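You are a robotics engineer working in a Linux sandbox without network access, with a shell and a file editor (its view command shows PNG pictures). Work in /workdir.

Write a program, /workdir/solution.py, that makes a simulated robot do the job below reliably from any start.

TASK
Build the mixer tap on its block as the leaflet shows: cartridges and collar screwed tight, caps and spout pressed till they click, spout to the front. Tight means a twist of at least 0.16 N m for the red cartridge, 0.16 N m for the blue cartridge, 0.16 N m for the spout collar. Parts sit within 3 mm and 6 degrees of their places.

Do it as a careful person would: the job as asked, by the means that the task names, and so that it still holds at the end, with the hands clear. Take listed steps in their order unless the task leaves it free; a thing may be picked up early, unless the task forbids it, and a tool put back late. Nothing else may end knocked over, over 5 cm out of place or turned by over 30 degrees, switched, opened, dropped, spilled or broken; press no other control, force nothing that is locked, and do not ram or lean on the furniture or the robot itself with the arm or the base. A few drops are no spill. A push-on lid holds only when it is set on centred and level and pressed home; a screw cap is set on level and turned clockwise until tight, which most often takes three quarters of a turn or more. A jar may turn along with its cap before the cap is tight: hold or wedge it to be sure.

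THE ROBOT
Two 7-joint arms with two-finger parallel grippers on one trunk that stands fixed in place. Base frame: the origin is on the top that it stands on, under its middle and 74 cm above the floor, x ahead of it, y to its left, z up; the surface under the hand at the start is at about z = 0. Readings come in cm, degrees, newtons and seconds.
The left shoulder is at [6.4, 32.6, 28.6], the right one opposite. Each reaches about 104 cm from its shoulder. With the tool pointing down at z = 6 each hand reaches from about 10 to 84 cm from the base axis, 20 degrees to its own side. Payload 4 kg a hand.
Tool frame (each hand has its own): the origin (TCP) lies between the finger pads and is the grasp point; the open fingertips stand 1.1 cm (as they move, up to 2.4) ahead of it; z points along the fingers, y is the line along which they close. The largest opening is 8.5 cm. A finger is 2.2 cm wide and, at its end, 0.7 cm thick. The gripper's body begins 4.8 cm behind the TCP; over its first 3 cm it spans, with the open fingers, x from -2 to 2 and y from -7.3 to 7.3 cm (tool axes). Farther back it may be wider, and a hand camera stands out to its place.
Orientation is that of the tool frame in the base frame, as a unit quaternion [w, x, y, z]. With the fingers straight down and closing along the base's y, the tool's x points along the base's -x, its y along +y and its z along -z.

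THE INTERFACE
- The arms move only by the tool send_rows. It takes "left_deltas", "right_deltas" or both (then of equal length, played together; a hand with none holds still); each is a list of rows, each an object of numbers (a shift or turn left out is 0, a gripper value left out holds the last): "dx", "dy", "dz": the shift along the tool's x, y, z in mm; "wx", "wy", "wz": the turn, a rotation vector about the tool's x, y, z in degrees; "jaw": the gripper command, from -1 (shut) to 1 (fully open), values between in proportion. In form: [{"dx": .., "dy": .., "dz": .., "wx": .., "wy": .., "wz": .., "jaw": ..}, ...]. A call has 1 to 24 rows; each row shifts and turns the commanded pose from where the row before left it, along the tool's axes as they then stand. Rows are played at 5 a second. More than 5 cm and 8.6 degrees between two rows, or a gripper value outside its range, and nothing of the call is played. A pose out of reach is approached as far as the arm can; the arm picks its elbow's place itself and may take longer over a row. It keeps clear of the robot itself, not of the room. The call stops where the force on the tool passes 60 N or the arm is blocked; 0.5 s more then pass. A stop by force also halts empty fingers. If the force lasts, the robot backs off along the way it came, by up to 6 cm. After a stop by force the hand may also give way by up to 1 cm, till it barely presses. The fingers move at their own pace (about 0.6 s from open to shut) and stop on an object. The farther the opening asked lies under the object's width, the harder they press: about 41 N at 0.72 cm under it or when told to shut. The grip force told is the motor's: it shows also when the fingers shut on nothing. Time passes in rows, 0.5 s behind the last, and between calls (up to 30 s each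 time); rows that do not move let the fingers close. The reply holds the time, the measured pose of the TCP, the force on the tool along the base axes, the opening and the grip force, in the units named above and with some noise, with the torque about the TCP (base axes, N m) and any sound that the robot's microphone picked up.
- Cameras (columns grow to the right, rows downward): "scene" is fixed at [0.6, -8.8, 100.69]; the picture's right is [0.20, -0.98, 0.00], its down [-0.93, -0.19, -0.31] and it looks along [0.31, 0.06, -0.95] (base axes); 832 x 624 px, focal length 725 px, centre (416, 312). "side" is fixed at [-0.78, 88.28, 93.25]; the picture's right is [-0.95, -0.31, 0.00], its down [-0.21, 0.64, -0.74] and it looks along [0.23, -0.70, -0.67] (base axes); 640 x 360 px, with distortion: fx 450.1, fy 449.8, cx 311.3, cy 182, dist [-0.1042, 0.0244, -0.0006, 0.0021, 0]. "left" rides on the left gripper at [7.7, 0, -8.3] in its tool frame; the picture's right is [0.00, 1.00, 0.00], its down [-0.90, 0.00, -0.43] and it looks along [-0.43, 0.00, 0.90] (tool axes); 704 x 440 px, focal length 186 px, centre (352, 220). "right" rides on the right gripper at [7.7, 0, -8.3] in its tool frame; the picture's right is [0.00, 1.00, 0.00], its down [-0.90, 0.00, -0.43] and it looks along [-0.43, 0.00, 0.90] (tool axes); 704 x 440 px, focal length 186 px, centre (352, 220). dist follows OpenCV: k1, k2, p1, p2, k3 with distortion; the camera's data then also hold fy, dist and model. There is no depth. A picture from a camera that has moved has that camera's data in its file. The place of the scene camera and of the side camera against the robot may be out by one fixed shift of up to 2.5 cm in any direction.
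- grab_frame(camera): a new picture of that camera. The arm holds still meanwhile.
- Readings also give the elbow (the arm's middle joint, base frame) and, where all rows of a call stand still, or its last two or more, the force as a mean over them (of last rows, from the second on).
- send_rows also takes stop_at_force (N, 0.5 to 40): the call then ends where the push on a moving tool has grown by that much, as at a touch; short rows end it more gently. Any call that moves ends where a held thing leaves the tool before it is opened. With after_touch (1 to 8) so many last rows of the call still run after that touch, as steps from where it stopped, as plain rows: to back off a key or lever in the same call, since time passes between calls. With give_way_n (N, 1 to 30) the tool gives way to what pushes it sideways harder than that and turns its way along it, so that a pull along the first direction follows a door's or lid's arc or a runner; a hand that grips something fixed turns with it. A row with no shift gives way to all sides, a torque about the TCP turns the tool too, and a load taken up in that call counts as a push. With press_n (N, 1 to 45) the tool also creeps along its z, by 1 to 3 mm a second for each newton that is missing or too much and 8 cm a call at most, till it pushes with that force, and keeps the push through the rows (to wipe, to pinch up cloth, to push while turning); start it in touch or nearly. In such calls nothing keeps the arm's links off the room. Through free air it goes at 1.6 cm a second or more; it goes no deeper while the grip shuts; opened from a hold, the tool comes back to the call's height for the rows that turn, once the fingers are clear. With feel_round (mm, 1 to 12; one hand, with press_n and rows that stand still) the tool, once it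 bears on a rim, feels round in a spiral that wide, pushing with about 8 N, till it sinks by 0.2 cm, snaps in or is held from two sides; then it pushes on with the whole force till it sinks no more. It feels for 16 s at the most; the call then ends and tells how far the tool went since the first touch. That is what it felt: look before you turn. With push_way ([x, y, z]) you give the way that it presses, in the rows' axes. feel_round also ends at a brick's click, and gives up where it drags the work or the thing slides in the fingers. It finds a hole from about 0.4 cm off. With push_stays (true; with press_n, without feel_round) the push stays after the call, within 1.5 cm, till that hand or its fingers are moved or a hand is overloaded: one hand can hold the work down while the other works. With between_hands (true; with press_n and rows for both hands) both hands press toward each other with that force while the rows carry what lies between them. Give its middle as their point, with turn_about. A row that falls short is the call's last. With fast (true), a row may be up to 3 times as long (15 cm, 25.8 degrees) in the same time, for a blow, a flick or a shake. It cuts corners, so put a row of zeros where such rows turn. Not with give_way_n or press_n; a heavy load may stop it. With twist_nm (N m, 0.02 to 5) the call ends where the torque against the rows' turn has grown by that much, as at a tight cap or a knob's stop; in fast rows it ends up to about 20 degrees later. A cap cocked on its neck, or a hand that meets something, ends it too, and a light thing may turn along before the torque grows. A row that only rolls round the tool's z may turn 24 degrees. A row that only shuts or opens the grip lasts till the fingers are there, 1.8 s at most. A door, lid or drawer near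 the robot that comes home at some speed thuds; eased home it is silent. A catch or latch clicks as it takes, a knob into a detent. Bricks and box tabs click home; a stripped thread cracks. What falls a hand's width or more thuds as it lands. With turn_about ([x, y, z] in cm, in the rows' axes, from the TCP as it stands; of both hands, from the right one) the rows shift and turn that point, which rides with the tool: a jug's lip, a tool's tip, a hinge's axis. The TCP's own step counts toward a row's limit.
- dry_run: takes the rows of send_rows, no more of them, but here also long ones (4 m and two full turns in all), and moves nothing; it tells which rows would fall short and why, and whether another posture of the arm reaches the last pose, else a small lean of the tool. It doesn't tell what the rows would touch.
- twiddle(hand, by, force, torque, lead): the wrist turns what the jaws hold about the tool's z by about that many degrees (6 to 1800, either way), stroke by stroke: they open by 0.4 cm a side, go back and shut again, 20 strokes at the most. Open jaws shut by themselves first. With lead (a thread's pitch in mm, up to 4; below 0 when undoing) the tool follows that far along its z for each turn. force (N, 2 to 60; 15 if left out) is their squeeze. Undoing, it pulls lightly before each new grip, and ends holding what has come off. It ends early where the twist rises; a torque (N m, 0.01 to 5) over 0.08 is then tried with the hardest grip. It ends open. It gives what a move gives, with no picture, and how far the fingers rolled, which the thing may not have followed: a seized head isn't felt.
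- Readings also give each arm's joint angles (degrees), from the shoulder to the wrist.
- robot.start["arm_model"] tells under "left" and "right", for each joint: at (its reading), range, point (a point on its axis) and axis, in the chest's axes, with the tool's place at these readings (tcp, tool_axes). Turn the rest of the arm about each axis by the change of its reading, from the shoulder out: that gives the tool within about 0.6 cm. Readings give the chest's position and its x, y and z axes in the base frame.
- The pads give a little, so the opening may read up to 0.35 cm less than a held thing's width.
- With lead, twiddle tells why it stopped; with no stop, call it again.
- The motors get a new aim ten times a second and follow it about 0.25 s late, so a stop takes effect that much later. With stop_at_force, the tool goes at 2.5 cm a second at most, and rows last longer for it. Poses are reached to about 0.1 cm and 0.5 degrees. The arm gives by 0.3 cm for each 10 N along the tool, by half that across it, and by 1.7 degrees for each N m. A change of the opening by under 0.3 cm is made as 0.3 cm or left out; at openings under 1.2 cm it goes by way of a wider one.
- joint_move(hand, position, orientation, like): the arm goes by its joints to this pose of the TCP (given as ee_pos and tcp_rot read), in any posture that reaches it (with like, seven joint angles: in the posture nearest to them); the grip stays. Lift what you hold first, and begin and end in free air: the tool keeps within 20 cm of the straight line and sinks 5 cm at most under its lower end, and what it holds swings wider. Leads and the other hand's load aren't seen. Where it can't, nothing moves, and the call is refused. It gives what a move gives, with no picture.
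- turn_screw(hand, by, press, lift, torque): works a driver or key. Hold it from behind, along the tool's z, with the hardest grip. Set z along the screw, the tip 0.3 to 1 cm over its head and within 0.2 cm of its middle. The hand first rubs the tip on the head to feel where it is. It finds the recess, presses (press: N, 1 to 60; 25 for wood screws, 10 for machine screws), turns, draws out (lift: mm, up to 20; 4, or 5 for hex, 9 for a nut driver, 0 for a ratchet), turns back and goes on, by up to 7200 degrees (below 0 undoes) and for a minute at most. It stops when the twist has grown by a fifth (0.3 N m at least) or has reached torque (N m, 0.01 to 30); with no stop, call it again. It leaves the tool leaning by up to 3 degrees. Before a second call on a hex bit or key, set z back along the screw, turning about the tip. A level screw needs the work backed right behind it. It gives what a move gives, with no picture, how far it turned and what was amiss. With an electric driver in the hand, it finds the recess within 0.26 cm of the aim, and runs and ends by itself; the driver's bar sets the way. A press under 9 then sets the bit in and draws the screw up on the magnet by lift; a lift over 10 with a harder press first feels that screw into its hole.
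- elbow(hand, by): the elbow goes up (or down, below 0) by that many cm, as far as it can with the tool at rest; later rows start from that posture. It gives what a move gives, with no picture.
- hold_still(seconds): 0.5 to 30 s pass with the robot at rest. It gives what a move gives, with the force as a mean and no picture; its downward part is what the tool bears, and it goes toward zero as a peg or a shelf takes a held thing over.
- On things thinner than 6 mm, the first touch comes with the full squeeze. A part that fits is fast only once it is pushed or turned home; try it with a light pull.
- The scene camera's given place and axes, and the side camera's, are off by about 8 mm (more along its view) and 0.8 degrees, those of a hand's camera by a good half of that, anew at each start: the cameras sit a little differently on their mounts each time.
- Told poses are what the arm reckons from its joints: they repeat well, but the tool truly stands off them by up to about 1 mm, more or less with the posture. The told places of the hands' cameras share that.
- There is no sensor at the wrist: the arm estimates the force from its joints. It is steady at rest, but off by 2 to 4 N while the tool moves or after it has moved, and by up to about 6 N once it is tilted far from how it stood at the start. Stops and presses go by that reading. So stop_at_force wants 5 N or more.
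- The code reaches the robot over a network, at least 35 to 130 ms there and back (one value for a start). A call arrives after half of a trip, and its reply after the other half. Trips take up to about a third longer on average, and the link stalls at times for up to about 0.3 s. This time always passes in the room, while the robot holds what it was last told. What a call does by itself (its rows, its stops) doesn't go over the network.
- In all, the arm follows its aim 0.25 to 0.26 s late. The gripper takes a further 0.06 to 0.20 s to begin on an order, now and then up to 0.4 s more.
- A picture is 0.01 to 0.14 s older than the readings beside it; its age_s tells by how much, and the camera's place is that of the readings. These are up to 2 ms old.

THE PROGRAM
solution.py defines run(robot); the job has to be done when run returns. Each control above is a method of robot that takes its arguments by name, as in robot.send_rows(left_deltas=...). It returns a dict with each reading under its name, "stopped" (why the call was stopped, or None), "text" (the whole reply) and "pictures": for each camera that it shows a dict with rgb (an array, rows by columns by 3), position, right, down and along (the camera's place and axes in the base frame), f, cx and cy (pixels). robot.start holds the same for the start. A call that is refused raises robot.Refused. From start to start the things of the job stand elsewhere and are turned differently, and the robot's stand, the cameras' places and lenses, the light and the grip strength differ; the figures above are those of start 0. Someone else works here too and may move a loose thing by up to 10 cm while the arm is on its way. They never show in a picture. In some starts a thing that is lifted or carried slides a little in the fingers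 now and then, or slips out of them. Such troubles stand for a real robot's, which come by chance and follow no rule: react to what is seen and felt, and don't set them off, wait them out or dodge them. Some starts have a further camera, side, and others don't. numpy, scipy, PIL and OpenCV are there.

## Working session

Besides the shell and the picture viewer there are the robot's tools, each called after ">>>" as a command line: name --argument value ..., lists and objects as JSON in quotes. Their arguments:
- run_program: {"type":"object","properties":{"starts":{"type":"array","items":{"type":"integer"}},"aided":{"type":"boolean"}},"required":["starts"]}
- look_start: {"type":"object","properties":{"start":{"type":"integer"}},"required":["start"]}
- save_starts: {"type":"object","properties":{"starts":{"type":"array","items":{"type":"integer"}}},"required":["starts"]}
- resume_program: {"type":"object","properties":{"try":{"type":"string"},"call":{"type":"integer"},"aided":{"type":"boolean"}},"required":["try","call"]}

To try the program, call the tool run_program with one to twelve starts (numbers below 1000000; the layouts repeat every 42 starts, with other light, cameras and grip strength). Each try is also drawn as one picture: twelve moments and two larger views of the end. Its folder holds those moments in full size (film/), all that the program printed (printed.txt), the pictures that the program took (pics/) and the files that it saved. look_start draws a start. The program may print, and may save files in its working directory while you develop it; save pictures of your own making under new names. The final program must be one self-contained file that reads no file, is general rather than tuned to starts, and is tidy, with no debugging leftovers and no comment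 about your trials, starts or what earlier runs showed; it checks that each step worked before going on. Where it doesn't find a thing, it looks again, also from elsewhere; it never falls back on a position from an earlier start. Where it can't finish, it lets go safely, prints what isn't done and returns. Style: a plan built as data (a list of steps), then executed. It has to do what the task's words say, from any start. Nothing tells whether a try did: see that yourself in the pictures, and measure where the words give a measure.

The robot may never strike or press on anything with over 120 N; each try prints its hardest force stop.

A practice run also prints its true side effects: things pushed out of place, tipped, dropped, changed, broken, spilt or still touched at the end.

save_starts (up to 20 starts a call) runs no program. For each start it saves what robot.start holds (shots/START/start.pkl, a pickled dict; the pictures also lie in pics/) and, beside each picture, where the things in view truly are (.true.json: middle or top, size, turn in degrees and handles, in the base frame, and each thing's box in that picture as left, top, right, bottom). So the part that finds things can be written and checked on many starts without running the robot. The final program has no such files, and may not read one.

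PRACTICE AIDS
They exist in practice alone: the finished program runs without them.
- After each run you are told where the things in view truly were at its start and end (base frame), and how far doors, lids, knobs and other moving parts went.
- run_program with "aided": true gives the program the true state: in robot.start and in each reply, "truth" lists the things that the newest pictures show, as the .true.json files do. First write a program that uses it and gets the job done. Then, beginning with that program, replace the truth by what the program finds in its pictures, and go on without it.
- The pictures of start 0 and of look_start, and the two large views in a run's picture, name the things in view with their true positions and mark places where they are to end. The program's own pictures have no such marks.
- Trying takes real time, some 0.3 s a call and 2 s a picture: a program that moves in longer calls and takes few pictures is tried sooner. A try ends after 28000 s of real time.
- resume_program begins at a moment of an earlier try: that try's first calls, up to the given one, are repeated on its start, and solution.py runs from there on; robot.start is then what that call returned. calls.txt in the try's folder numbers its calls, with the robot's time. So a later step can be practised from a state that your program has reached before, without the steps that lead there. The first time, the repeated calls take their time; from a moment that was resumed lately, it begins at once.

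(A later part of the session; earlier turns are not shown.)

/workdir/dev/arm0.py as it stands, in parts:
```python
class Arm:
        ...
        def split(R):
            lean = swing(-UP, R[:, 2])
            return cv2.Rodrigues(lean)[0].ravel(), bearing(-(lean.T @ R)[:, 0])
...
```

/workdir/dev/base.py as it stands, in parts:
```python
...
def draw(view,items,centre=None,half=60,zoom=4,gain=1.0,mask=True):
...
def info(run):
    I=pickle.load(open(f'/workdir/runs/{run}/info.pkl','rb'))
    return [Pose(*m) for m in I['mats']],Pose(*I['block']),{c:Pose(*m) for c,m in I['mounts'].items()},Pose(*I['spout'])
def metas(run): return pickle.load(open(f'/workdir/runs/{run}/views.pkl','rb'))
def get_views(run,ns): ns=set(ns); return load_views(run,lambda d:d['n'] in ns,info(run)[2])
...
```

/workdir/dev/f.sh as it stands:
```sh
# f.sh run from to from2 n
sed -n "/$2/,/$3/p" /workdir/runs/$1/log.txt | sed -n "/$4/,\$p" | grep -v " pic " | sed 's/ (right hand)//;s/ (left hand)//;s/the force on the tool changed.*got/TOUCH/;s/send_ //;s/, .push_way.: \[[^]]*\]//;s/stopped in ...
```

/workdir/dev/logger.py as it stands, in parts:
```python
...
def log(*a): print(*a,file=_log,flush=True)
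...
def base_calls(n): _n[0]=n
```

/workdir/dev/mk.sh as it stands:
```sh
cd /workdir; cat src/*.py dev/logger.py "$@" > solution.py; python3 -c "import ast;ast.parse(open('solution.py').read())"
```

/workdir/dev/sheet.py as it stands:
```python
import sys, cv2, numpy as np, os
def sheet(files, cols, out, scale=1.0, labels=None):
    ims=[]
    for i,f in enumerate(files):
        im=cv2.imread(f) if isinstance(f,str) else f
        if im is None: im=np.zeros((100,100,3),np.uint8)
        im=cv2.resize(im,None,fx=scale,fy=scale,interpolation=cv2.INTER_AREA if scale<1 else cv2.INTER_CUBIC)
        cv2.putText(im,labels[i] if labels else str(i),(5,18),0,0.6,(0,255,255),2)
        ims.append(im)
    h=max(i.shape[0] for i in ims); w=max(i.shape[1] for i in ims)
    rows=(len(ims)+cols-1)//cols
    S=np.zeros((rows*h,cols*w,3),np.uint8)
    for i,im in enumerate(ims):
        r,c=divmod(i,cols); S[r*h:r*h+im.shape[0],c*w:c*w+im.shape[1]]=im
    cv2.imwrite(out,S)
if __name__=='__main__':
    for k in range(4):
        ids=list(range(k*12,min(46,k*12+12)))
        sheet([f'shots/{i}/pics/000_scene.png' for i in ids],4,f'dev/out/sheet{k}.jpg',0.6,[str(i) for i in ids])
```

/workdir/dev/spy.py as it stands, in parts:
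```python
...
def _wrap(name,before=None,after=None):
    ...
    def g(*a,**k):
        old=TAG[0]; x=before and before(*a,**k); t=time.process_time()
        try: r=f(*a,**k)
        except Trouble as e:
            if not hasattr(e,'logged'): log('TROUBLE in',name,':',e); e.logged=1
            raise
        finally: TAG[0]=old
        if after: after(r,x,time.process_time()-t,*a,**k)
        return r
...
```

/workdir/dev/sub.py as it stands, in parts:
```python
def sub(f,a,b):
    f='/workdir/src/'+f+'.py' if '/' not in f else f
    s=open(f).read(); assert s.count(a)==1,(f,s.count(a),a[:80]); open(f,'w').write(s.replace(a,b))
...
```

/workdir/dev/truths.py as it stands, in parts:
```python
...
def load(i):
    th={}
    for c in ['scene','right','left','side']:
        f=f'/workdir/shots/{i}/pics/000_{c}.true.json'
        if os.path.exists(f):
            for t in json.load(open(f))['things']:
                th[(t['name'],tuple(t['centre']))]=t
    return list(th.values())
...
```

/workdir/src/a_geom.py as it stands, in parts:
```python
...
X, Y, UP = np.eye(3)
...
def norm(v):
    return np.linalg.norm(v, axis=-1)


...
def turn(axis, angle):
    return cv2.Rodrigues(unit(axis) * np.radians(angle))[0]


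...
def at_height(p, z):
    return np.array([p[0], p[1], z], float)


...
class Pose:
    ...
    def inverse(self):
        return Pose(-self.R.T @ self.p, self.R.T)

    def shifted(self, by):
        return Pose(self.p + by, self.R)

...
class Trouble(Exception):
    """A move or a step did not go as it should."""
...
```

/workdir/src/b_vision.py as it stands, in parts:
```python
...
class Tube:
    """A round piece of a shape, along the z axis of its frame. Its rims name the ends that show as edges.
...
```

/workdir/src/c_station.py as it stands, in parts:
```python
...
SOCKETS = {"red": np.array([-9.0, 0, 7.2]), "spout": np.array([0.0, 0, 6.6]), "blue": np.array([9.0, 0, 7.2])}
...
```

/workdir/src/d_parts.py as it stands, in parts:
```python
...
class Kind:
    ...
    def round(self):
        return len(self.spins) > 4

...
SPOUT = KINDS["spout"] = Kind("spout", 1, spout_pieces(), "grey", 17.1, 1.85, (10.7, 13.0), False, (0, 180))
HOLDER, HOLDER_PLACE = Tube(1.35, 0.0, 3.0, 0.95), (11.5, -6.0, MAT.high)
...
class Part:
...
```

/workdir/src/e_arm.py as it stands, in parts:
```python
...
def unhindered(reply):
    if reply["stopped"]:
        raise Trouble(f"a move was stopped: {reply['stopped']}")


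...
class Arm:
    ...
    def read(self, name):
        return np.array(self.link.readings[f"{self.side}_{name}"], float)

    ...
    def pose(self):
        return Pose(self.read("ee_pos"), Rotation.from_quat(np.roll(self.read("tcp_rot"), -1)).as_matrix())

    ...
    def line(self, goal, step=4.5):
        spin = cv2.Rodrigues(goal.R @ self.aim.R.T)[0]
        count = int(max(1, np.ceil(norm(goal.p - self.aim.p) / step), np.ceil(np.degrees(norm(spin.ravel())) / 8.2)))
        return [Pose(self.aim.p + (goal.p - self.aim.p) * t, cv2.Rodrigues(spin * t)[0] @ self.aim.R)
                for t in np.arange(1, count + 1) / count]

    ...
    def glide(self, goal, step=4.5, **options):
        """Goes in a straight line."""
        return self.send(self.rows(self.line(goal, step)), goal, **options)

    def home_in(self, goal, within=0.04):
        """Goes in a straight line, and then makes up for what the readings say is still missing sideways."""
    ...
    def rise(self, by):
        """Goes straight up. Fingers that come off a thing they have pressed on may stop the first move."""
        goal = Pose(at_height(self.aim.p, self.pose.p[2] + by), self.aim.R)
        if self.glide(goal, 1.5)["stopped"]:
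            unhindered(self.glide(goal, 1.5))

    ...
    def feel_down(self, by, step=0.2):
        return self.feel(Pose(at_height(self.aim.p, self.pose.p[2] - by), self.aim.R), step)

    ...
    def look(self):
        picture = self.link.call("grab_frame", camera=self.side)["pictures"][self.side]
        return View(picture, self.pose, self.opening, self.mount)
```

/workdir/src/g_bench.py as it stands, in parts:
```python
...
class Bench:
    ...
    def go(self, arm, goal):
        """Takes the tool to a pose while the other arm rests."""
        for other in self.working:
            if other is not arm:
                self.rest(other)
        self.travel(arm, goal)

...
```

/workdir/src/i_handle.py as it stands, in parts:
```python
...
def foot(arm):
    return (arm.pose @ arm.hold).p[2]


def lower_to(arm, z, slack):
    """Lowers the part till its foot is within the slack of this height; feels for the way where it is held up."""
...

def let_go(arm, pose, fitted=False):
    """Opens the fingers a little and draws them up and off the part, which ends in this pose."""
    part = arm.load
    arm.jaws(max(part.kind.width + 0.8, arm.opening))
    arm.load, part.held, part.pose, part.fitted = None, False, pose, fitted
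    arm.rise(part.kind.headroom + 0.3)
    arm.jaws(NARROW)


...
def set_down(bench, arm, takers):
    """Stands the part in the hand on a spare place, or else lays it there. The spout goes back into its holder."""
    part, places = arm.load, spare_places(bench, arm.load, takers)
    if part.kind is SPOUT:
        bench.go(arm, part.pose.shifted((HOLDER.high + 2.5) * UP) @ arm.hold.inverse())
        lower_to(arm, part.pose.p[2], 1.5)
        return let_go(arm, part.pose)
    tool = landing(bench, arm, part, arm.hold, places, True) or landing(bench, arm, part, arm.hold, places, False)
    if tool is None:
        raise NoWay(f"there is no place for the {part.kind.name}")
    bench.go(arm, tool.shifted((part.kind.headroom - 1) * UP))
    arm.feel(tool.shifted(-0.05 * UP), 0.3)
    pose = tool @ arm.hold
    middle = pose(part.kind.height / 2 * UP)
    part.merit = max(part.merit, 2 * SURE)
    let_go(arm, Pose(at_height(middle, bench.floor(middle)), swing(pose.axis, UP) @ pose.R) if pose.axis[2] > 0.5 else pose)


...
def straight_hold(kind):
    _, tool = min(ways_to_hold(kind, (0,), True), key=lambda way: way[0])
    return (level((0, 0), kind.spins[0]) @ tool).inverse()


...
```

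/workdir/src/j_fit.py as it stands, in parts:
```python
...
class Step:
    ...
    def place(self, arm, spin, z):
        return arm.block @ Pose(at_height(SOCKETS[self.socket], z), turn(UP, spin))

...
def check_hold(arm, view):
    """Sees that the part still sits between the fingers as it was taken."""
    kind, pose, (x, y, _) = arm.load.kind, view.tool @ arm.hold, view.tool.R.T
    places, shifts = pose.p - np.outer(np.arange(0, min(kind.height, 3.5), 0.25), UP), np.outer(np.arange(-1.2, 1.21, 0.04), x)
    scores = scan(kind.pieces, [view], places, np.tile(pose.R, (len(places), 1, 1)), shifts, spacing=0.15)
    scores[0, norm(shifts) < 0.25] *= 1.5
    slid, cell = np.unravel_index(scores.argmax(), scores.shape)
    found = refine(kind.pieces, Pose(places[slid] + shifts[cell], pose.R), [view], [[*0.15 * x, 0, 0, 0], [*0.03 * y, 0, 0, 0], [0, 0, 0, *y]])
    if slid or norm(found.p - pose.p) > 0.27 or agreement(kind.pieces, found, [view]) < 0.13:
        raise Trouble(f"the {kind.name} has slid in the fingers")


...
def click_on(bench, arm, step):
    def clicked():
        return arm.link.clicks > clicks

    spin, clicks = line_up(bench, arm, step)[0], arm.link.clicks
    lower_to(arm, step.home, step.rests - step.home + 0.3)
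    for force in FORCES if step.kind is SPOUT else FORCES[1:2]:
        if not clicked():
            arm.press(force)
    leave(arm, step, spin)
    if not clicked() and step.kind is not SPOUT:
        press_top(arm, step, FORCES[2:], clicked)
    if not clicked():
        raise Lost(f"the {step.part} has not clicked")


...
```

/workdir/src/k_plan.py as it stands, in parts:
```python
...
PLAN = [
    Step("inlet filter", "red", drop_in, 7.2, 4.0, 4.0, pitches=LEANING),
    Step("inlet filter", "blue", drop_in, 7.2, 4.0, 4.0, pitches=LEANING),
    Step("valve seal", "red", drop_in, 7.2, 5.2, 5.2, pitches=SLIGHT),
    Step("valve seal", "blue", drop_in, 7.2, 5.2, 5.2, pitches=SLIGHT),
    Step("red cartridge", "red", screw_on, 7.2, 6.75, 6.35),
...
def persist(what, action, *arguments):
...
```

View /workdir/dev/out/a.png

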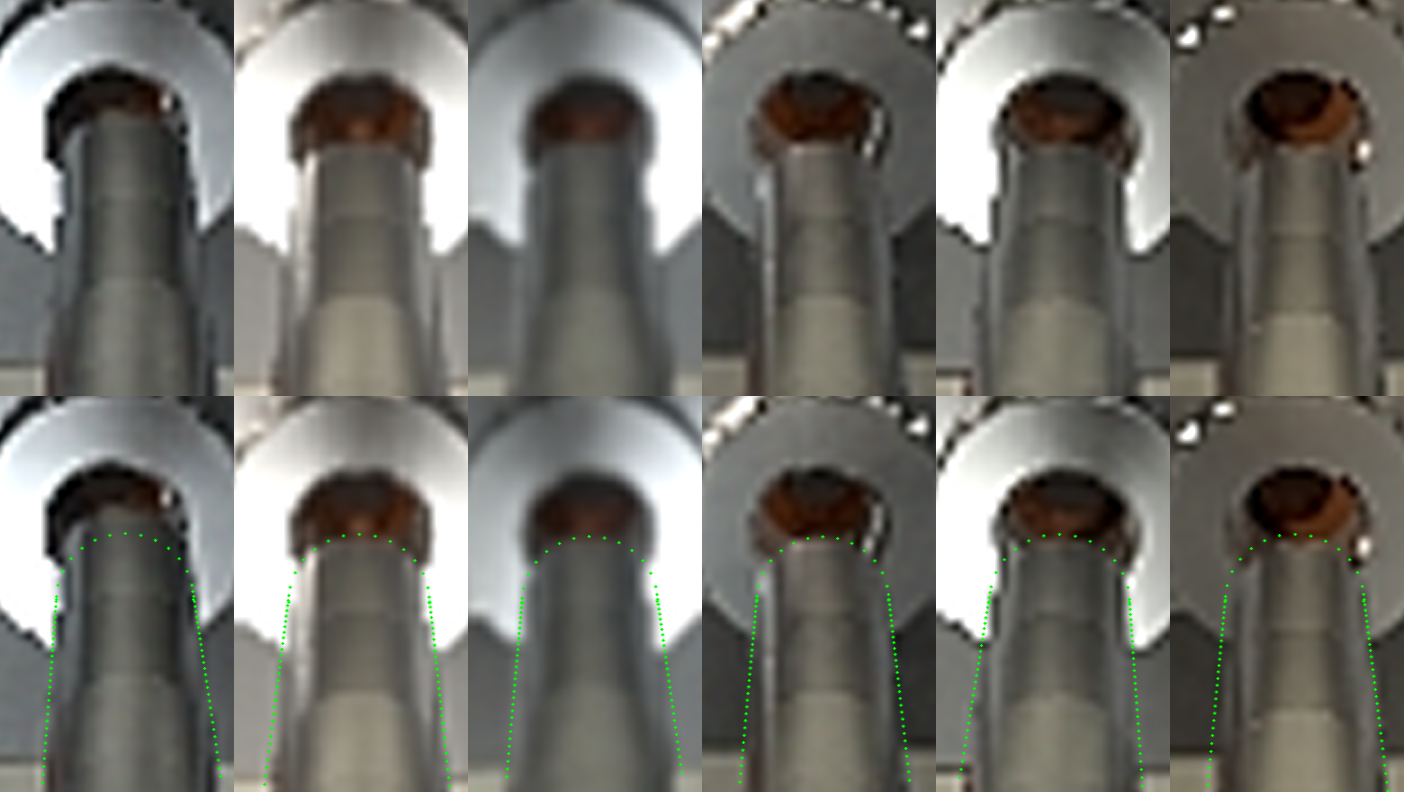

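View /workdir/dev/out/b.png

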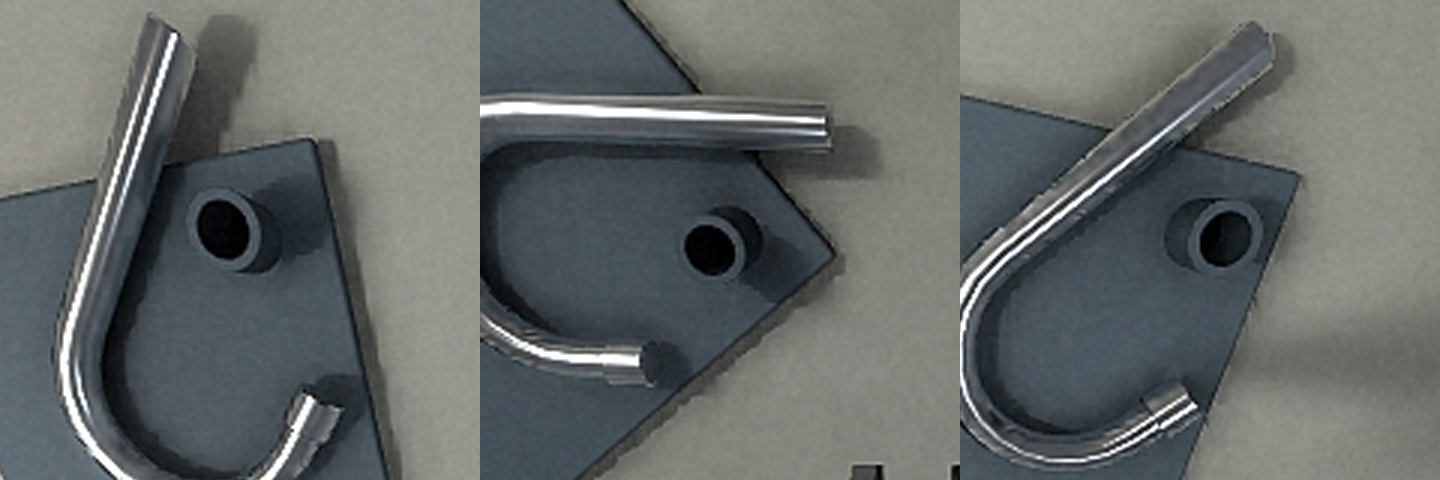

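```bash
cd /workdir && for r in runs/02[4-9]* runs/03*; do s=$(cat $r/log.txt 2>/dev/null | grep -h "TROUBLE.*\(slipped\|slid\)" | sed 's/TROUBLE in //;s/ has//;s/ in the fingers//;s/: the//' | tr '\n' ';'); echo "$(basename $r) takes $(grep -c '^take ' $r/log.txt) $s"; done | cut -c1-250; cat src/f_room.py | head -60
```

```text
024_start3 takes 5 
024_start40 takes 26 check_hold  spout slid;check_hold  spout slid;check_hold  spout slid;check_hold  spout slid;
025_start1 takes 19 take  blue cartridge slipped;line_up  red index cap slipped;set_down  spout seal slipped;
025_start35 takes 28 take  chrome shroud slipped;take  spout seal slipped;
025_start45 takes 19 
025_start6 takes 9 
025_start7 takes 20 
025_start9 takes 4 drop_in  valve seal slipped;
026_start1 takes 0 
027_start1 takes 1 
028_start1 takes 0 
029_start1 takes 0 
030_start2 takes 2 
030_start9 takes 2 
031_start2 takes 21 
031_start9 takes 5 
032_start9 takes 6 
033_start2 takes 11 set_down  valve seal slipped;
033_start9 takes 15 free_hands  valve seal slipped;
034_start1 takes 19 
034_start15 takes 21 set_down  chrome shroud slipped;
034_start45 takes 18 
034_start6 takes 24 
034_start7 takes 23 
034_start9 takes 21 
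035_start16 takes 25 
035_start22 takes 23 line_up  chrome shroud slipped;
035_start23 takes 21 
035_start37 takes 28 
035_start41 takes 26 set_down  chrome shroud slipped;check_hold  chrome shroud slid;
035_start47 takes 21 
035_start56 takes 22 check_hold  chrome shroud slid;set_down  chrome shroud slipped;
035_start70 takes 4 


# ----------------------------------------------------------------------------------------------
# Keeping clear
# ----------------------------------------------------------------------------------------------

EFFORT = np.array([1, 1, 1, 1, 0, 0, 0.4])      # how much a turn of each joint counts
WRIST = np.array([(0, 0, -10, 4.4), (-4, 0, -11, 2.2), (5.5, 0, -11, 2.4), (8.5, 0, -10, 2.6), *((0, 0, z, 4.6) for z in (-14, -18, -22, -26, -31))])


def hand_balls(opening):
    """Balls (x, y, z, radius) that make up the hand and the wrist, in the tool's frame. All but the fingers'
    balls are a little larger than life."""
    half, tip = opening / 2, tip_reach(opening)
    balls = list(WRIST)
    for side in (-1, 1):
        balls += [(x, side * (half + 0.37), tip - 0.37 - 0.7 * k, 0.37) for x in (-0.73, 0, 0.73) for k in range(4)]
        for x in (-1, 1):
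            balls += [(1.05 * x, side * (half + y), tip - 0.05, 0.05) for y in (0.05, 0.7)]
            balls += [(0.6 * x, side * (half + 0.9), tip - z, 0.6) for z in (1.8, 3.0)]
            balls += [(x, side * (half + 1.2), tip - 4.7, 1.1), (0.5 * x, side * (half + 2.3), tip - 5.6, 1.3)]
        balls += [(0, side * (half / 2 + 3.3), -7, 2.3), (5.6, side * 2.6, -14.5, 2.6)]
    return np.array(balls, float)


def load_balls(pieces):
    return np.array([(*piece.frame(z * UP), piece.radius) for piece in pieces
                     for z in np.linspace(piece.low, piece.high, 2 + int((piece.high - piece.low) / 2))])


def carried(balls, pose):
    return np.column_stack([pose(balls[:, :3]), balls[:, 3]])


def arm_balls(arm, angles, hand):
    elbow, wrist, tool = arm.skeleton(angles)
    limbs = np.vstack([np.linspace(arm.shoulder, elbow, 8)[3:], np.linspace(elbow, wrist, 7)[1:]])
    return np.vstack([carried(hand, tool), np.column_stack([limbs, np.full(len(limbs), 5.5)]), [*elbow, 7.5]])


def arm_pieces(arm, angles):
    elbow, wrist, tool = arm.skeleton(angles)
    return [rod(arm.shoulder, elbow, 6.5), rod(elbow, wrist, 6.5), rod(wrist - 5 * tool.axis, tool(2 * UP), 7.3), rod(tool([5, 0, -11]), tool([11, 0, -11]), 5)]


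def gaps(balls, solids):
    """The gap to each solid, for each set of balls in balls[..., ball, 4]."""
    return np.array([(solid.distance(balls[..., :3]) - balls[..., 3]).min(-1) for solid in solids])


def sweep(arm, start, end, hand):
    """The arm's balls at every few degrees of a move by the joints."""
    return np.array([arm_balls(arm, angles, hand) for angles in np.linspace(start, end, 2 + int(np.abs(end - start).max() / 6))])


def hanging(angles):
    """The same posture, but with the wrist bent so that the tool points down."""
    down = -(turn(Y, angles[1]) @ turn(UP, angles[2]) @ turn(Y, angles[3]))[2]
    return np.array([*angles[:4], bearing(down), angle_between(down, UP), angles[6]])
```

```bash
cd /workdir && cat dev/sub.py && cat > /tmp/p.py <<'E'
exec(open('/workdir/dev/sub.py').read())
sub('i_handle','''def let_go(''','''def stem_in(arm, mouth):
    """Starts the spout's stem in the mouth that lies just under it, at this height. The spout swings easily in the fingers,
    mostly as its arch pulls it, so the mouth is sought by light touches along that line."""
    over, axes = arm.aim, (arm.aim @ arm.hold).R
    for y, x in itertools.product((0, 0.25, -0.25), (0, 0.3, -0.3, 0.6, -0.6, 0.9, 1.2, 1.5)):
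        unhindered(arm.home_in(over.shifted(axes @ [x, y, 0])))
        arm.feel_down(foot(arm) - mouth + 0.6)
        if foot(arm) < mouth - 0.45:
            return unhindered(arm.glide(Pose(at_height(over.p, arm.aim.p[2]), over.R), 0.1, stop_at_force=14))
        arm.rise(over.p[2] - arm.pose.p[2])
    raise Trouble("the spout's stem does not find its way in")


def let_go(''')
sub('i_handle','''        bench.go(arm, part.pose.shifted((HOLDER.high + 2.5) * UP) @ arm.hold.inverse())
''','''        bench.go(arm, part.pose.shifted((HOLDER.high + 1.5) * UP) @ arm.hold.inverse())
        stem_in(arm, part.pose.p[2] + HOLDER.high)
''')
sub('j_fit','''    lower_to(arm, step.home, step.rests - step.home + 0.3)
''','''    if step.kind is SPOUT:
        stem_in(arm, step.enter)
    lower_to(arm, step.home, step.rests - step.home + 0.3)
''')
E
python3 /tmp/p.py; cat dev/logger.py | cut -c1-220; ls dev; sed -n '/^931 /,$p' runs/035_start37/log.txt | head -22 | cut -c1-200; sed -n '930,942p' runs/035_start37/calls.txt | cut -c1-120
```

```text
def sub(f,a,b):
    f='/workdir/src/'+f+'.py' if '/' not in f else f
    s=open(f).read(); assert s.count(a)==1,(f,s.count(a),a[:80]); open(f,'w').write(s.replace(a,b))
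def redef(f,name,text):
    """replaces a top-level def/class (or a method, if text is indented)"""
    import re
    f='/workdir/src/'+f+'.py'; s=open(f).read(); ind=re.match(r' *',text).group() if text else ''
    m=re.search(rf'^{ind}(def|class) {name}\b.*?\n(?=\n*(?:{"|".join(" "*k+chr(92)+"S" for k in range(0,len(ind)+1,4))}|\Z))',s,re.S|re.M); assert m,name
    s=s[:m.start()]+(text.rstrip('\n')+'\n' if text else '')+(s[m.end():] if text else s[m.end():].lstrip('\n')); open(f,'w').write(s)

import time, json, pickle, os
np.set_printoptions(precision=2,suppress=True,linewidth=200)
_log=open('log.txt','w')
def log(*a): print(*a,file=_log,flush=True)
_call=Link.call; _n=[0]; VIEWS=[]; TAG=['']; LINK=[None]
def _logged(s,control,**k):
    LINK[0]=s; t=time.time()
    try: r=_call(s,control,**k)
    except Trouble as e:
        _n[0]+=1; log(_n[0],'REFUSED',str(e)[:300],{a:np.round(v,2).tolist() for a,v in k.items() if a in('position','orientation','like')},s.readings[k.get('hand','left')+'_joint angles']); raise
    _n[0]+=1
    h=k.get('hand') or k.get('camera') or ('left' if 'left_deltas' in k else 'right')
    if control=='grab_frame':
        p=r['pictures'][h]; d={a:v for a,v in p.items() if a!='rgb'}; d['cam']=h; d['tag']=TAG[0]; d['n']=_n[0]; d['truth']=r.get('truth')
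        d['file']=sorted((f for f in os.listdir('pics') if f.endswith(h+'.png')),key=lambda f:int(f.split('_')[0]))[-1]
        if h in('left','right'):
            L=s.readings; d['tool']=(np.array(L[h+'_ee_pos']),Rotation.from_quat(np.roll(L[h+'_tcp_rot'],-1)).as_matrix()); d['opening']=L[h+'_opening']
        VIEWS.append(d); pickle.dump(VIEWS,open('views.pkl','wb')); log(_n[0],'pic',TAG[0],d['file'])
    elif control=='dry_run': log(_n[0],'dry',r['text'][:200].replace('\n',' | '))
    else:
        extra=[l for l in r['text'].split('\n') if not l.startswith(('t:','left_','right_','chest','stops so far','hardest press','stopped')) and 'allow a turn' not in l]
        o={a:v for a,v in k.items() if a not in('hand','left_deltas','right_deltas','position','orientation','like')}
        log(_n[0],h[0],control[:5],o or '','t',r['t'],r[h+'_ee_pos'],'F',r[h+'_contact_force'],'Tz',r[h+'_torque'][2],'o',r[h+'_opening'],round(r[h+'_grasp_force']),*(['q',np.round(r[h+'_joint angles']).astype(int)] if c
    return r
Link.call=_logged
def base_calls(n): _n[0]=n
aid.py
arm0.py
base.py
c.py
d.sh
e1.py
e10.py
e11.py
e12.py
e13.py
e14.py
e15.py
e16.py
e17.py
e18.py
e2.py
e3.py
e4.py
e5.py
e6.py
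e7.py
e8.py
e9.py
ev.py
exp.py
f.sh
f1.py
fake.py
g1.py
g2.py
g3.py
geo.py
k0.py
k1.py
keep.sh
lf.py
lg.sh
lib0.py
lm.sh
logger.py
mats.pkl
mk.sh
mounts.pkl
mounts2.pkl
n.sh
off.sh
offline.py
oracle.py
ortho.py
out
p1.py
par.sh
s.sh
s1.py
sheet.py
spy.py
st.py
state.py
stations.pkl
sub.py
t1.py
t10.py
t11.py
t12.py
t2.py
t3.py
t4.py
t5.py
t6.py
t7.py
t8.py
t8.sh
t9.py
truths.py
v.py
w.py
wall0.py
walls.pkl
x.py
931 pic take spout 992_right.png
  sighted [-0.09 -0.  ] 0.4
932 r send_ {'stop_at_force': 7} t 1768.9 [44.44, -48.66, 14.23] F [0.0, -0.2, 1.5] Tz 0.18 o 3.17 0 
933 r send_  t 1770.6 [44.44, -48.66, 14.23] F [0.2, -0.3, 1.6] Tz 0.21 o 1.79 38 
934 r send_  t 1773.2 [44.51, -48.65, 22.37] F [-0.7, 0.5, -0.8] Tz 0.23 o 1.79 39 
935 r send_  t 1774.0 [44.43, -48.63, 25.41] F [-0.8, 0.1, -1.0] Tz 0.17 o 1.79 39 
936 r joint  t 1782.1 [23.05, -9.31, 25.39] F [-1.0, 0.3, -0.9] Tz 0.26 o 1.79 39 q [  49    2   -5  115    0   63 -135] 
937 r send_  t 1782.9 [23.01, -9.36, 23.46] F [-0.2, 0.2, -0.5] Tz 0.2 o 1.79 39 
938 pic over spout 999_right.png
939 r send_ {'stop_at_force': 14} t 1784.6 [23.03, -9.35, 21.02] F [-2.1, -0.6, -0.4] Tz 0.29 o 1.79 39 
  lined up; spins 1
940 r send_ {'stop_at_force': 7} t 1786.3 [23.02, -9.27, 20.43] F [-0.4, -0.1, 0.9] Tz 0.19 o 1.79 38 stopped in row 5 (right hand): the force on the tool changed by as much as was asked; the commande
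941 r send_ {'stop_at_force': 7} t 1787.5 [23.02, -9.24, 20.43] F [-0.4, -0.3, 0.7] Tz 0.2 o 1.79 39 stopped in row 3 (right hand): the force on the tool changed by as much as was asked; the commanded
942 r send_ {'press_n': 8, 'push_way': [0.0030463184322254123, -0.0025905700053570437, 0.9999920044135638], 'feel_round': 3} t 1804.7 [22.93, -9.39, 20.33] F [0.9, 1.0, 7.0] Tz 0.25 o 1.79 40  the rig
943 r send_ {'stop_at_force': 7} t 1805.9 [22.9, -9.22, 20.33] F [0.4, 0.0, 1.2] Tz 0.2 o 1.79 39 stopped in row 3 (right hand): the force on the tool changed by as much as was asked; the commanded po
944 r send_ {'stop_at_force': 7} t 1807.2 [22.91, -9.22, 20.33] F [-0.3, 0.0, 1.3] Tz 0.18 o 1.79 39 stopped in row 4 (right hand): the force on the tool changed by as much as was asked; the commanded
945 r send_ {'press_n': 8, 'push_way': [0.0006540608276569713, 0.009978928040307748, 0.9999499953495673], 'feel_round': 6} t 1824.4 [23.45, -9.21, 20.21] F [-5.3, 1.5, 9.3] Tz 0.17 o 1.79 39  the righ
946 r send_ {'stop_at_force': 7} t 1825.7 [23.52, -9.29, 20.21] F [-1.9, 0.1, 2.4] Tz 0.15 o 1.79 39 stopped in row 4 (right hand): the force on the tool changed by as much as was asked; the commanded
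947 r send_ {'stop_at_force': 7} t 1826.9 [23.57, -9.36, 20.24] F [-1.2, -0.2, 2.5] Tz 0.07 o 1.79 38 stopped in row 3 (right hand): the force on the tool changed by as much as was asked; the commande
TROUBLE in lower_to : the spout does not go into its place
STEP spout spout t 1826.9 cpu 150
948 r send_  t 1827.8 [23.63, -9.42, 22.26] F [-0.5, -0.7, 0.1] Tz 0.2 o 1.79 39 
930 1763.4 s send_rows
931 1763.5 s grab_frame
932 1768.9 s send_rows
933 1770.6 s send_rows
934 1773.2 s send_rows
935 1774.0 s send_rows
936 1782.1 s joint_move
937 1782.9 s send_rows
938 1783.0 s grab_frame
939 1784.6 s send_rows
940 1786.3 s send_rows
941 1787.5 s send_rows
942 1804.7 s send_rows
```

```bash
cd /workdir && head -30 dev/exp.py | cut -c1-260; grep "^spout \|FITTED spout collar" runs/035_start37/log.txt | head -3 | cut -c1-200
```

```text
def _run(robot):
    b=Bench(robot); b.find_station()
    for a in sorted(b.arms,key=lambda arm: middle_of(b.mats).inverse()(arm.shoulder)[0]): b.make_ready(a)
    for a in b.working: b.gauge(a)
    survey(b)
    global check_hold
    ch=check_hold; E=[0]
    def check_hold(arm,view):
        ch(arm,view); arm.hold=arm.hold.shifted(E[0]); E[0]=0*UP
    for k,e in zip((0,1,2,3,12),([.22,0,0],[0.45,0,0],[-.17,0,0],[0.17,0,0],[-.13,.1,0])):
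        E[0]=np.array(e)
        try: persist(PLAN[k],attempt,b,PLAN[k])
        except Trouble as e: log(e)
  FITTED spout collar [23.1, -9.4, 6.4] tilt 0 yaw 178.0 z [5.4, 7.3] socket [23.03 -9.29]
spout [ 44.45 -48.66   1.  ] 0.0 179.8 1.39
spout [ 44.62 -48.68   1.  ] 0.0 11.3 1.04
```

```bash
cd /workdir && python3 - <<'E'
import pickle,numpy as np
I=pickle.load(open('runs/035_start37/info.pkl','rb')); S=pickle.load(open('shots/37/start.pkl','rb'))
L=lambda m:f"Pose(np.array({m[0].tolist()}),np.array({m[1].tolist()}))"
open('dev/exp2.py','w').write(f'''
def _run(robot):
    base_calls(939)
    robot.start['arm_model']={S['arm_model']!r}
    b=Bench(robot); b.mats=[{L(I['mats'][0])},{L(I['mats'][1])}]; b.block={L(I['block'])}
    b.leaflet=Tube(0.1,0,0.1); b.working=b.arms; a=b.arms[1]
    a.mount={L(I['mounts']['right'])}; a.block=b.block.shifted(at_height([23.03,-9.29,0]-b.block(SOCKETS['spout']),0))
    p=Part(SPOUT,Pose(np.array([44.45,-48.66,1.]),b.mats[1].R@turn(UP,179.8)),held=True); b.parts=[p]; a.load=p; a.hold=straight_hold(SPOUT)
    b.parts+=[Part(s.kind,s.place(a,0,s.home),fitted=True) for s in PLAN[:-1]]
    s=PLAN[-1]; a.home_in(s.place(a,-90,s.enter+.5)@a.hold.inverse())
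    stem_in(a,s.enter); log('IN',foot(a))
    lower_to(a,s.home,s.rests-s.home+.3)
    a.rise(9-foot(a)); TAG[0]='over spout'; a.look()
    set_down(b,a,b.working)
    persist(s,attempt,b,s)
''')
E
sh dev/mk.sh dev/spy.py dev/exp2.py
```

```text
(no output)
```

>>> resume_program --try "035_start37" --call 939 --aided true

```text
start 37: the program crashed; ended at 1840 s after 25 calls; force stops 0; side effects: none; picture: runs/036_start37/film.png
truly, at the start (base frame, cm): mixer body middle [23.0, -9.3, 3.6], turned -171.0 degrees; inlet filter middle [34.2, 31.1, 0.9], turned -4.0 degrees; valve seal middle [21.8, 9.1, 0.5], turned 130.0 degrees; chrome shroud middle [39.8, 33.9, 2.0], turned 179.0 degrees; cross handle middle [46.2, 16.6, 1.9], turned 114.0 degrees; inlet filter middle [24.5, -38.3, 1.6], turned -72.0 degrees; valve seal middle [34.8, -30.2, 1.0], turned -107.0 degrees; chrome shroud middle [39.6, -37.5, 3.8], turned -153.0 degrees; cross handle middle [49.6, -40.6, 1.7], turned -85.0 degrees; spout seal middle [32.2, 23.3, 1.5], turned -103.0 degrees; spout bush middle [48.4, 9.1, 1.3], turned -24.0 degrees; red cartridge middle [33.1, 14.4, 4.0], turned 89.0 degrees; red index cap middle [27.1, 27.5, 1.7], turned 124.0 degrees; blue cartridge middle [31.9, -34.5, 4.0], turned 79.0 degrees; blue index cap middle [22.2, -45.7, 1.7], turned 20.0 degrees; spout collar middle [47.7, 24.2, 2.0], turned 89.0 degrees
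truly, at the end (base frame, cm): mixer body middle [23.1, -9.4, 3.6], turned -171.0 degrees; inlet filter middle [14.2, -10.7, 4.6], turned -15.0 degrees; valve seal middle [14.2, -10.7, 5.7], turned 115.0 degrees; chrome shroud middle [14.2, -10.7, 6.8], turned -36.0 degrees; cross handle middle [32.0, -8.0, 10.5], turned 98.0 degrees; inlet filter middle [32.0, -7.9, 4.6], turned 3.0 degrees; valve seal middle [31.9, -8.0, 5.7], turned 125.0 degrees; chrome shroud middle [32.0, -7.9, 6.8], turned -104.0 degrees; cross handle middle [14.2, -10.7, 10.5], turned -171.0 degrees; spout seal middle [23.1, -9.4, 4.5], turned -120.0 degrees; spout bush middle [23.1, -9.4, 5.8], turned -76.0 degrees; red cartridge middle [32.0, -8.0, 9.3], turned 147.0 degrees; red index cap middle [32.0, -8.0, 12.1], turned 93.0 degrees; blue cartridge middle [14.2, -10.7, 9.3], turned -130.0 degrees; blue index cap middle [14.2, -10.7, 12.1], turned -71.0 degrees; spout collar middle [23.1, -9.4, 6.4], turned 178.0 degrees
Traceback (most recent call last):
  File "solution.py", line 2261, in run
    try: _run(robot)
         ~~~~^^^^^^^
  File "solution.py", line 2280, in _run
    persist(s,attempt,b,s)
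    ~~~~~~~^^^^^^^^^^^^^^^
  File "solution.py", line 2138, in persist
    return action(*arguments)
  File "solution.py", line 2205, in g
    try: r=f(*a,**k)
           ~^^^^^^^^
  File "solution.py", line 2132, in attempt
    step.fit(bench, fetch(bench, step), step)
                    ~~~~~^^^^^^^^^^^^^
  File "solution.py", line 2205, in g
    try: r=f(*a,**k)
           ~^^^^^^^^
  File "solution.py", line 1837, in fetch
    takers = [arm for arm in bench.working if seats(bench, arm, step, straight_hold(step.kind))] or bench.working
                                              ~~~~~^^^^^^^^^^^^^^^^^^^^^^^^^^^^^^^^^^^^^^^^^^^^
  File "solution.py", line 1902, in seats
    low, balls, rim = step.deepest(hold), hand_balls(step.kind.width + 2), arm.block(SOCKETS[step.socket])
                                                                           ~~~~~~~~~^^^^^^^^^^^^^^^^^^^^^^
TypeError: 'NoneType' object is not callable
```

```bash
cd /workdir && sed 's/ (right hand)//;s/the force on the tool changed.*/TOUCH/;s/send_ //;s/stopped in row//;s/ Tz [-0-9.]*//;s/stop_at_force/saf/' runs/036_start37/log.txt | cut -c1-150 | head -34
```

```text
940 r {'saf': 14} t 1785.4 [23.04, -9.26, 21.0] F [-1.5, -1.6, -0.4] o 1.79 38 
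941 r {'saf': 14} t 1786.2 [23.03, -9.26, 21.0] F [-1.5, -1.6, -0.5] o 1.79 39 
942 r {'saf': 7} t 1787.9 [23.02, -9.23, 19.86] F [-0.6, 1.4, -0.8] o 1.79 38 
943 r {'saf': 14} t 1788.7 [23.02, -9.22, 19.87] F [-0.7, 1.2, -1.0] o 1.79 39 
IN 6.731231967473041
944 r {'saf': 7} t 1790.1 [23.09, -9.2, 19.54] F [-0.8, 1.1, -1.4] o 1.79 39  4: TOUCH
945 r {'saf': 7} t 1791.3 [23.1, -9.19, 19.55] F [-0.9, 0.0, 0.8] o 1.79 38  3: TOUCH
946 r {'press_n': 8, 'push_way': [-0.004337418335795805, 0.0010923572008046632, 0.9999899967289305], 'feel_round': 3} t 1809.1 [22.9, -9.26, 18.32] F 
947 r {'saf': 7} t 1810.3 [22.82, -9.17, 18.32] F [1.6, 1.0, 1.0] o 1.79 38  3: TOUCH
948 r {'saf': 7} t 1811.6 [22.86, -9.27, 18.34] F [1.8, 1.9, 1.5] o 1.79 39  4: TOUCH
  lowered to 5.2 asked 4.0
949 r  t 1812.8 [22.64, -9.35, 22.09] F [0.3, 0.4, -0.8] o 1.79 38 
950 pic over spout 1013_right.png
SET DOWN spout
951 r  t 1813.8 [22.72, -9.32, 24.66] F [-0.4, -0.9, -0.4] o 1.79 39 
952 r joint  t 1821.9 [44.41, -48.59, 24.62] F [-0.4, 1.0, -0.4] o 1.79 39 q [-22  18   1  97   0  66  12] 
953 r  t 1823.1 [44.4, -48.64, 18.62] F [-1.0, -0.7, 0.3] o 1.79 39 
954 r {'saf': 14} t 1823.8 [44.43, -48.63, 18.66] F [-1.0, -0.8, 0.0] o 1.79 39 
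955 r {'saf': 7} t 1826.8 [44.48, -48.64, 17.09] F [-0.6, -0.4, 1.0] o 1.79 39  11: TOUCH
956 r {'saf': 7} t 1828.1 [44.46, -48.6, 17.04] F [-0.9, -0.6, 0.1] o 1.79 39  3: TOUCH
957 r  t 1829.1 [44.49, -48.64, 18.71] F [-1.0, -0.8, -1.5] o 1.79 39 
958 r {'saf': 14} t 1829.9 [44.14, -48.6, 18.64] F [-0.9, -1.0, -0.7] o 1.79 39 
959 r {'saf': 7} t 1832.6 [44.18, -48.64, 16.57] F [-0.4, -0.2, 0.2] o 1.79 39 
960 r {'saf': 14} t 1834.0 [44.39, -48.65, 16.59] F [-2.5, -0.3, -0.3] o 1.79 39 
961 r {'saf': 7} t 1836.6 [44.51, -48.71, 14.18] F [-0.3, -0.4, -0.1] o 1.79 38 
  lowered to 1.04 asked 1.0
962 r  t 1837.7 [44.51, -48.71, 14.2] F [-0.5, -0.4, 1.2] o 2.72 0 
963 r  t 1839.4 [44.45, -48.68, 22.76] F [-0.6, -0.1, 1.3] o 2.72 0 
964 r  t 1840.4 [44.44, -48.68, 22.78] F [-0.5, -0.1, 1.3] o 1.54 0 
STEP spout spout t 1840.4 cpu 3
CRASH Traceback (most recent call last):
  File "solution.py", line 2261, in run
    try: _run(robot)
         ~~~~^^^^^^^
```

```bash
cd /workdir && sh dev/mk.sh dev/spy.py; grep -v "^[0-9]* [lr] " runs/035_start70/log.txt | grep -v " pic " | cut -c1-230 | head -40; cat dev/e6.py | cut -c1-240; cat dev/par.sh
```

```text
stock 75 43s fil1.3 sea*1.0 shr1.1 han1.1 MISS(inlet filter t53) sea*1.2 shr*1.2 han1.4 sea*1.6 OFF(e0.27 tilt 39/37) bus1.7 car2.3 cap1.0 car2.3 cap1.7 col1.6 EXTRA(inlet filter 0.9 [28.  2.  4.]) blots 6
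SURVEYED spout [ 38.46 -46.33   1.  ] 1.81 180 47s
STEP inlet filter red t 143.3 cpu 51
stock 82 1s fil1.4 bus1.9 col1.7 blots 6
take inlet filter left [44.72 29.11  0.58] tilt 0 tool 0 hold [-0.35  0.    2.94] cost 0.7 | true [44.6, 29.2, 0.6] tilt 0 yaw -13.0 z [0.0, 1.2]
  sighted [ 0.01 -0.03] 0.45
  true in hand (array([ 0.05, -0.09,  0.03]), 0)
  lined up; spins 36
TROUBLE in drop_in : the inlet filter has stayed on the rim
STEP inlet filter red t 219.8 cpu 54
SET DOWN inlet filter
stock 127 1s fil1.4 blots 6
take inlet filter right [ 12.6  -14.41   0.58] tilt 0 tool 10 hold [ 0.5  -0.    2.93] cost 0.8 | true [12.6, -14.4, 0.6] tilt 0 yaw 98.0 z [0.0, 1.2]
  sighted [ 0.81 -0.39] 0.07
TROUBLE in take : the inlet filter is not where it was seen
STEP inlet filter red t 268.1 cpu 56
stock 140 1s fil1.2 blots 6
LOOK AROUND [ 12.6  -14.41   0.58]
stock 149 6s fil1.4 EXTRA(chrome shroud 0.8 [ 26. -19.   4.]) blots 6
stock 158 1s fil1.4 blots 6
take inlet filter right [ 15.21 -19.89   0.58] tilt 0 tool 20 hold [0.94 0.   2.91] cost 1.6 | true [15.2, -19.9, 0.6] tilt 0 yaw 98.0 z [0.0, 1.2]
  sighted [ 0.04 -0.  ] 0.41
  true in hand (array([-0.07, -0.02, -0.03]), 0)
  lined up; spins 33
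  in bore True 0.5
  FITTED inlet filter [29.3, -0.4, 4.6] tilt 0 yaw 84.0 z [4.0, 5.2] socket [29.44 -0.43]
STEP inlet filter blue t 359.3 cpu 67
stock 204 1s blots 4
LOOK AROUND [28.35  2.18  3.9 ]
stock 212 4s sea*1.0 OFF(e0.18 tilt 37/43) car2.6 OFF(e0.24 tilt 0/0) EXTRA(chrome shroud 0.7 [41.  6.  3.]) blots 4
stock 217 2s EXTRA(chrome shroud 0.8 [5. 3. 2.]) blots 3
stock 226 4s fil*1.0 OFF(e0.32 tilt 21/53) cap1.8 blots 2
REARRANGE inlet filter
take inlet filter right [ 21.64 -49.13   1.03] tilt 17 tool 17 hold [0.   0.   3.14] cost 1.0 | true [21.6, -48.8, 1.0] tilt 53 yaw 81.0 z [-0.2, 2.3]
  sighted [0.08 0.02] 0.3
TROUBLE in take : the fingers did not shut on the inlet filter
STEP inlet filter blue t 460.1 cpu 83
stock 252 3s cap1.8 blots 3
LOOK AROUND [ 21.67 -49.12   1.03]
stock 264 9s fil*0.9 OFF(e0.88 tilt 0/90) shr*0.9 cap1.8 blots 3
exec(open('/workdir/dev/ev.py').read())
mode=sys.argv[1]; ring_of_views=lambda *a:[]
for run in sys.argv[2:]:
    if 's' in mode:
        g=groups(run,'survey')[0]; T=truth_in(g); b=bench_for(run,T); V=get_views(run,[d['n'] for d in g]); t0=time.process_time()
        take_stock(b,V,by_the_mats(b,9)); print(run,'SURVEY',f'{time.process_time()-t0:.0f}s',*report(b,T,by_the_mats(b,9))[0],'blots',len(b.blots),flush=True)
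    if 'c' in mode:
        tt=[];ok=[]
        for g,p,t in cases(run):
            T=truth_in(g); b=bench_for(run,T); V=get_views(run,[d['n'] for d in g]); t0=time.process_time()
            b.parts+=[Part(KINDS[u['name']],tpose(u),2) for u in T if u['tilt']<3 and not is_fit(b,u)]
            take_stock(b,V,around(p,9),around(p,2.5)); [pin_down(b,q,V) for q in b.loose if q.kind.name==t['name'] and around(p,4)(q.middle)]; tt.append(time.process_time()-t0); r,bad=report(b,T,around(p,7),only=t)
            if bad: print('  ',run[4:],g[0]['n'],f'{tt[-1]:.0f}s',*r,flush=True)
            else: ok+=[x[1:] for x in r if x[0]=='>']
        print(run,'close',len(tt),f'mean {np.mean(tt):.1f}s',*ok,flush=True)
# par.sh script mode "runs a" "runs b"
cd /workdir; (python3 dev/$1 $2 $3 > /tmp/a.txt 2>&1 & python3 dev/$1 $2 $4 > /tmp/b.txt 2>&1; wait; cat /tmp/a.txt /tmp/b.txt | grep -v "~^\|^^\|\^\^" | cut -c1-${W:-420} | tail -${N:-60})
```

```bash
cd /workdir && cat > dev/e19.py <<'E'
exec(open('/workdir/dev/base.py').read())
for run in sorted(os.listdir('data')):
    seen={}
    for d in metas(run):
        for t in d['truth'] or []:
            if t['name']=='inlet filter' and 3<t['tilt']<177 and t['centre'][2]<3 and d['tag'].split()[:1] in(['inspect'],['pin'],['around']):
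                p=np.array(d['tag'].split()[1:],float)
                if norm(p-t['centre'][:2])<(3 if d['tag'][0]!='a' else 14): seen.setdefault((tuple(np.round(t['centre']).astype(int).tolist()),t['tilt']),[]).append(d['tag'][0]+str(d['n']))
    if seen: print(run,{k:' '.join(v) for k,v in seen.items()})
E
python3 dev/e19.py | cut -c1-300
```

```text
023_start14 {((43, 20, 1), 90): 'i89 i91 i93'}
023_start28 {((22, -49, 1), 53): 'i92 i94 i98'}
023_start6 {((44, 41, 1), 90): 'i94 i96 i98'}
025_start6 {((44, 41, 1), 90): 'i107 i109 i111 a113 a115 a117 a119 i168 i170 i172 a174 a176 a178 a180 i282 i284 i286 p288 p292'}
034_start6 {((44, 41, 1), 90): 'i112 i114 i116 p118 p122'}
035_start16 {((47, -40, 1), 50): 'i127 i129 i131', ((48, -39, 1), 90): 'i143 i145 i147 p149 p151'}
035_start37 {((34, 31, 1), 90): 'i120 i122 i124 p126 p128'}
035_start41 {((29, -45, 1), 90): 'i112 i114 i118 p122 p126 a140 a142 a144 a146 i148 i152 i156 p160 p164'}
035_start56 {((43, 20, 1), 90): 'i113 i115 i117 p119 p123'}
035_start70 {((22, -49, 1), 53): 'i222 i224 i226 p229 p233', ((10, -47, 1), 90): 'a254 a258 a262 a264 i266 i268 i270 a272 a274 a276 i360 i367 i369 a457 a459 a461 a463 i465 i467 i471'}
```

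```bash
cd /workdir && cat dev/ev.py | cut -c1-260; cat > dev/e20.py <<'E'
exec(open('/workdir/dev/base.py').read())
rows=[]
C=[('035_start70',(22,-49),[222,224,226,229,233]),('035_start70',(10,-47),[266,268,270,367,467]),('035_start16',(47,-40),[127,129,131,143,149]),('035_start41',(29,-45),[112,114,118,122,126]),('035_start37',(34,31),[120,122,124,126,128]),('035_start56',(43,20),[113,115,117,119,123])]
for run,p,ns in C:
    ims=[]
    for v in get_views(run,ns):
        t=min((t for t in v.meta['truth'] if t['name']=='inlet filter'),key=lambda t:norm(np.array(t['centre'][:2])-p))
        ims.append(draw(v,[],np.array(t['centre']),26,3,1.2,False))
    rows.append(np.hstack(ims))
cv2.imwrite('dev/out/a.png',np.vstack([np.hstack(rows[k:k+2]) for k in (0,2,4)]))
E
python3 dev/e20.py
```

```text
exec(open('/workdir/dev/base.py').read())
class _R:
    def __init__(s,i): s.start=pickle.load(open(f'/workdir/shots/{i%42}/start.pkl','rb'))
_B={}
def bench_for(run,T):
    if run not in _B:
        b=Bench(_R(int(run.split('start')[1]))); b.mats,b.block,_,sp=info(run); sp=find_spout(b.mats[1],get_views(run,[d["n"] for d in groups(run,"survey")[0][-6:]])); b.spm=sp.merit; sp=sp.pose; b.extras=placed([HOLDER],sp)+[placed([c],m)[0] for c,m in zip(CU
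        b.leaflet=leaflet(find_leaflet(get_views(run,[d['n'] for d in groups(run,'survey')[0]]),middle_of(b.mats)),21.6); _B[run]=b
    b=_B[run]; b.blots=[]; b.parts=[Part(SPOUT,b.sp)]+[Part(KINDS[t['name']],tpose(t),fitted=True) for t in T if t['name'] in KINDS and is_fit(b,t)]
    return b
def is_fit(b,t): return any(norm((b.block(s)-t['centre'])[:2])<1.5 for s in SOCKETS.values())
def truth_in(g):
    T=[]
    for d in reversed(g): T+=[t for t in d['truth'] if t['name'] in KINDS and not any(u['name']==t['name'] and norm(np.subtract(u['centre'],t['centre']))<1 for u in T)]
    return T
def cases(run):
    seen=set()
    for g in groups(run,'inspect'):
        p,t=target(g)
        if t and (t['name'],tuple(t['centre'])) not in seen and len(g)>1: seen.add((t['name'],tuple(t['centre']))); yield g,p,t
def short(n): return ''.join(w[:3] for w in n.replace('index ','').split()[-2:])
def report(b,T,region,V=None,only=None):
    P=[p for p in b.loose if region(p.middle) and p.kind is not SPOUT]; out=[]; bad=0
    for t in T:
        if is_fit(b,t): continue
        c=sorted((p for p in P if p.kind.name==t['name'] and norm(p.middle-t['centre'])<1.5),key=lambda p:norm(p.middle-t['centre'])); star='>'*(only is not None and t['centre']==only['centre'])
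        if c:
            p=c[0]; P.remove(p); e=norm(p.middle-t['centre']); tt=min(t['tilt'],180-t['tilt']) if p.kind.reversible else t['tilt']; off=e>.25 or abs(p.tilt-tt)>6
            out.append(f"{star}{short(t['name'])}{'*'*(t['tilt']>3)}{p.merit:.1f}"+(f" OFF(e{e:.2f} t{p.tilt:.0f}/{tt})" if off else '')); bad+=off
        elif region(np.array(t['centre'])): out.append(f"{star}MISS({short(t['name'])} t{t['tilt']})"); bad+=1
    return out+[f'EXTRA({short(p.kind.name)} {p.merit:.1f} t{p.tilt:.0f} {p.middle[:2].round(0)})' for p in P],bad+len(P)
def true_part(b,t,V):
    c=np.array(t['centre']); k=KINDS[t['name']]; V=best_views(V,c); S=near(backdrop(b),c,12)
    Rs=np.array([turn(heading(a),t['tilt'])@turn(UP,s) for a in range(0,360,6 if k.round else 30) for s in ((0,) if k.round else range(0,90,15))])
    sc=scan(k.pieces,V,c-Rs[:,:,2]*k.height/2,Rs,grid(.2,.1),S).max(1)
    F=[p for j in np.argsort(-sc)[:4] for p in settle(k,Pose(c-Rs[j][:,2]*k.height/2,Rs[j]),V,S,floors_about(b,c))]
    return max(F,key=lambda p:p.merit),sc.max()
def case(run,n):
    g=[g for g in groups(run,'inspect') if g[0]['n']==n][0]; p,t=target(g); T=truth_in(g); b=bench_for(run,T); V=get_views(run,[d['n'] for d in g])
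    for v,s in itertools.product(V,b.surfaces[:3]): v.discount(s)
    return b,V,p,t,T
```

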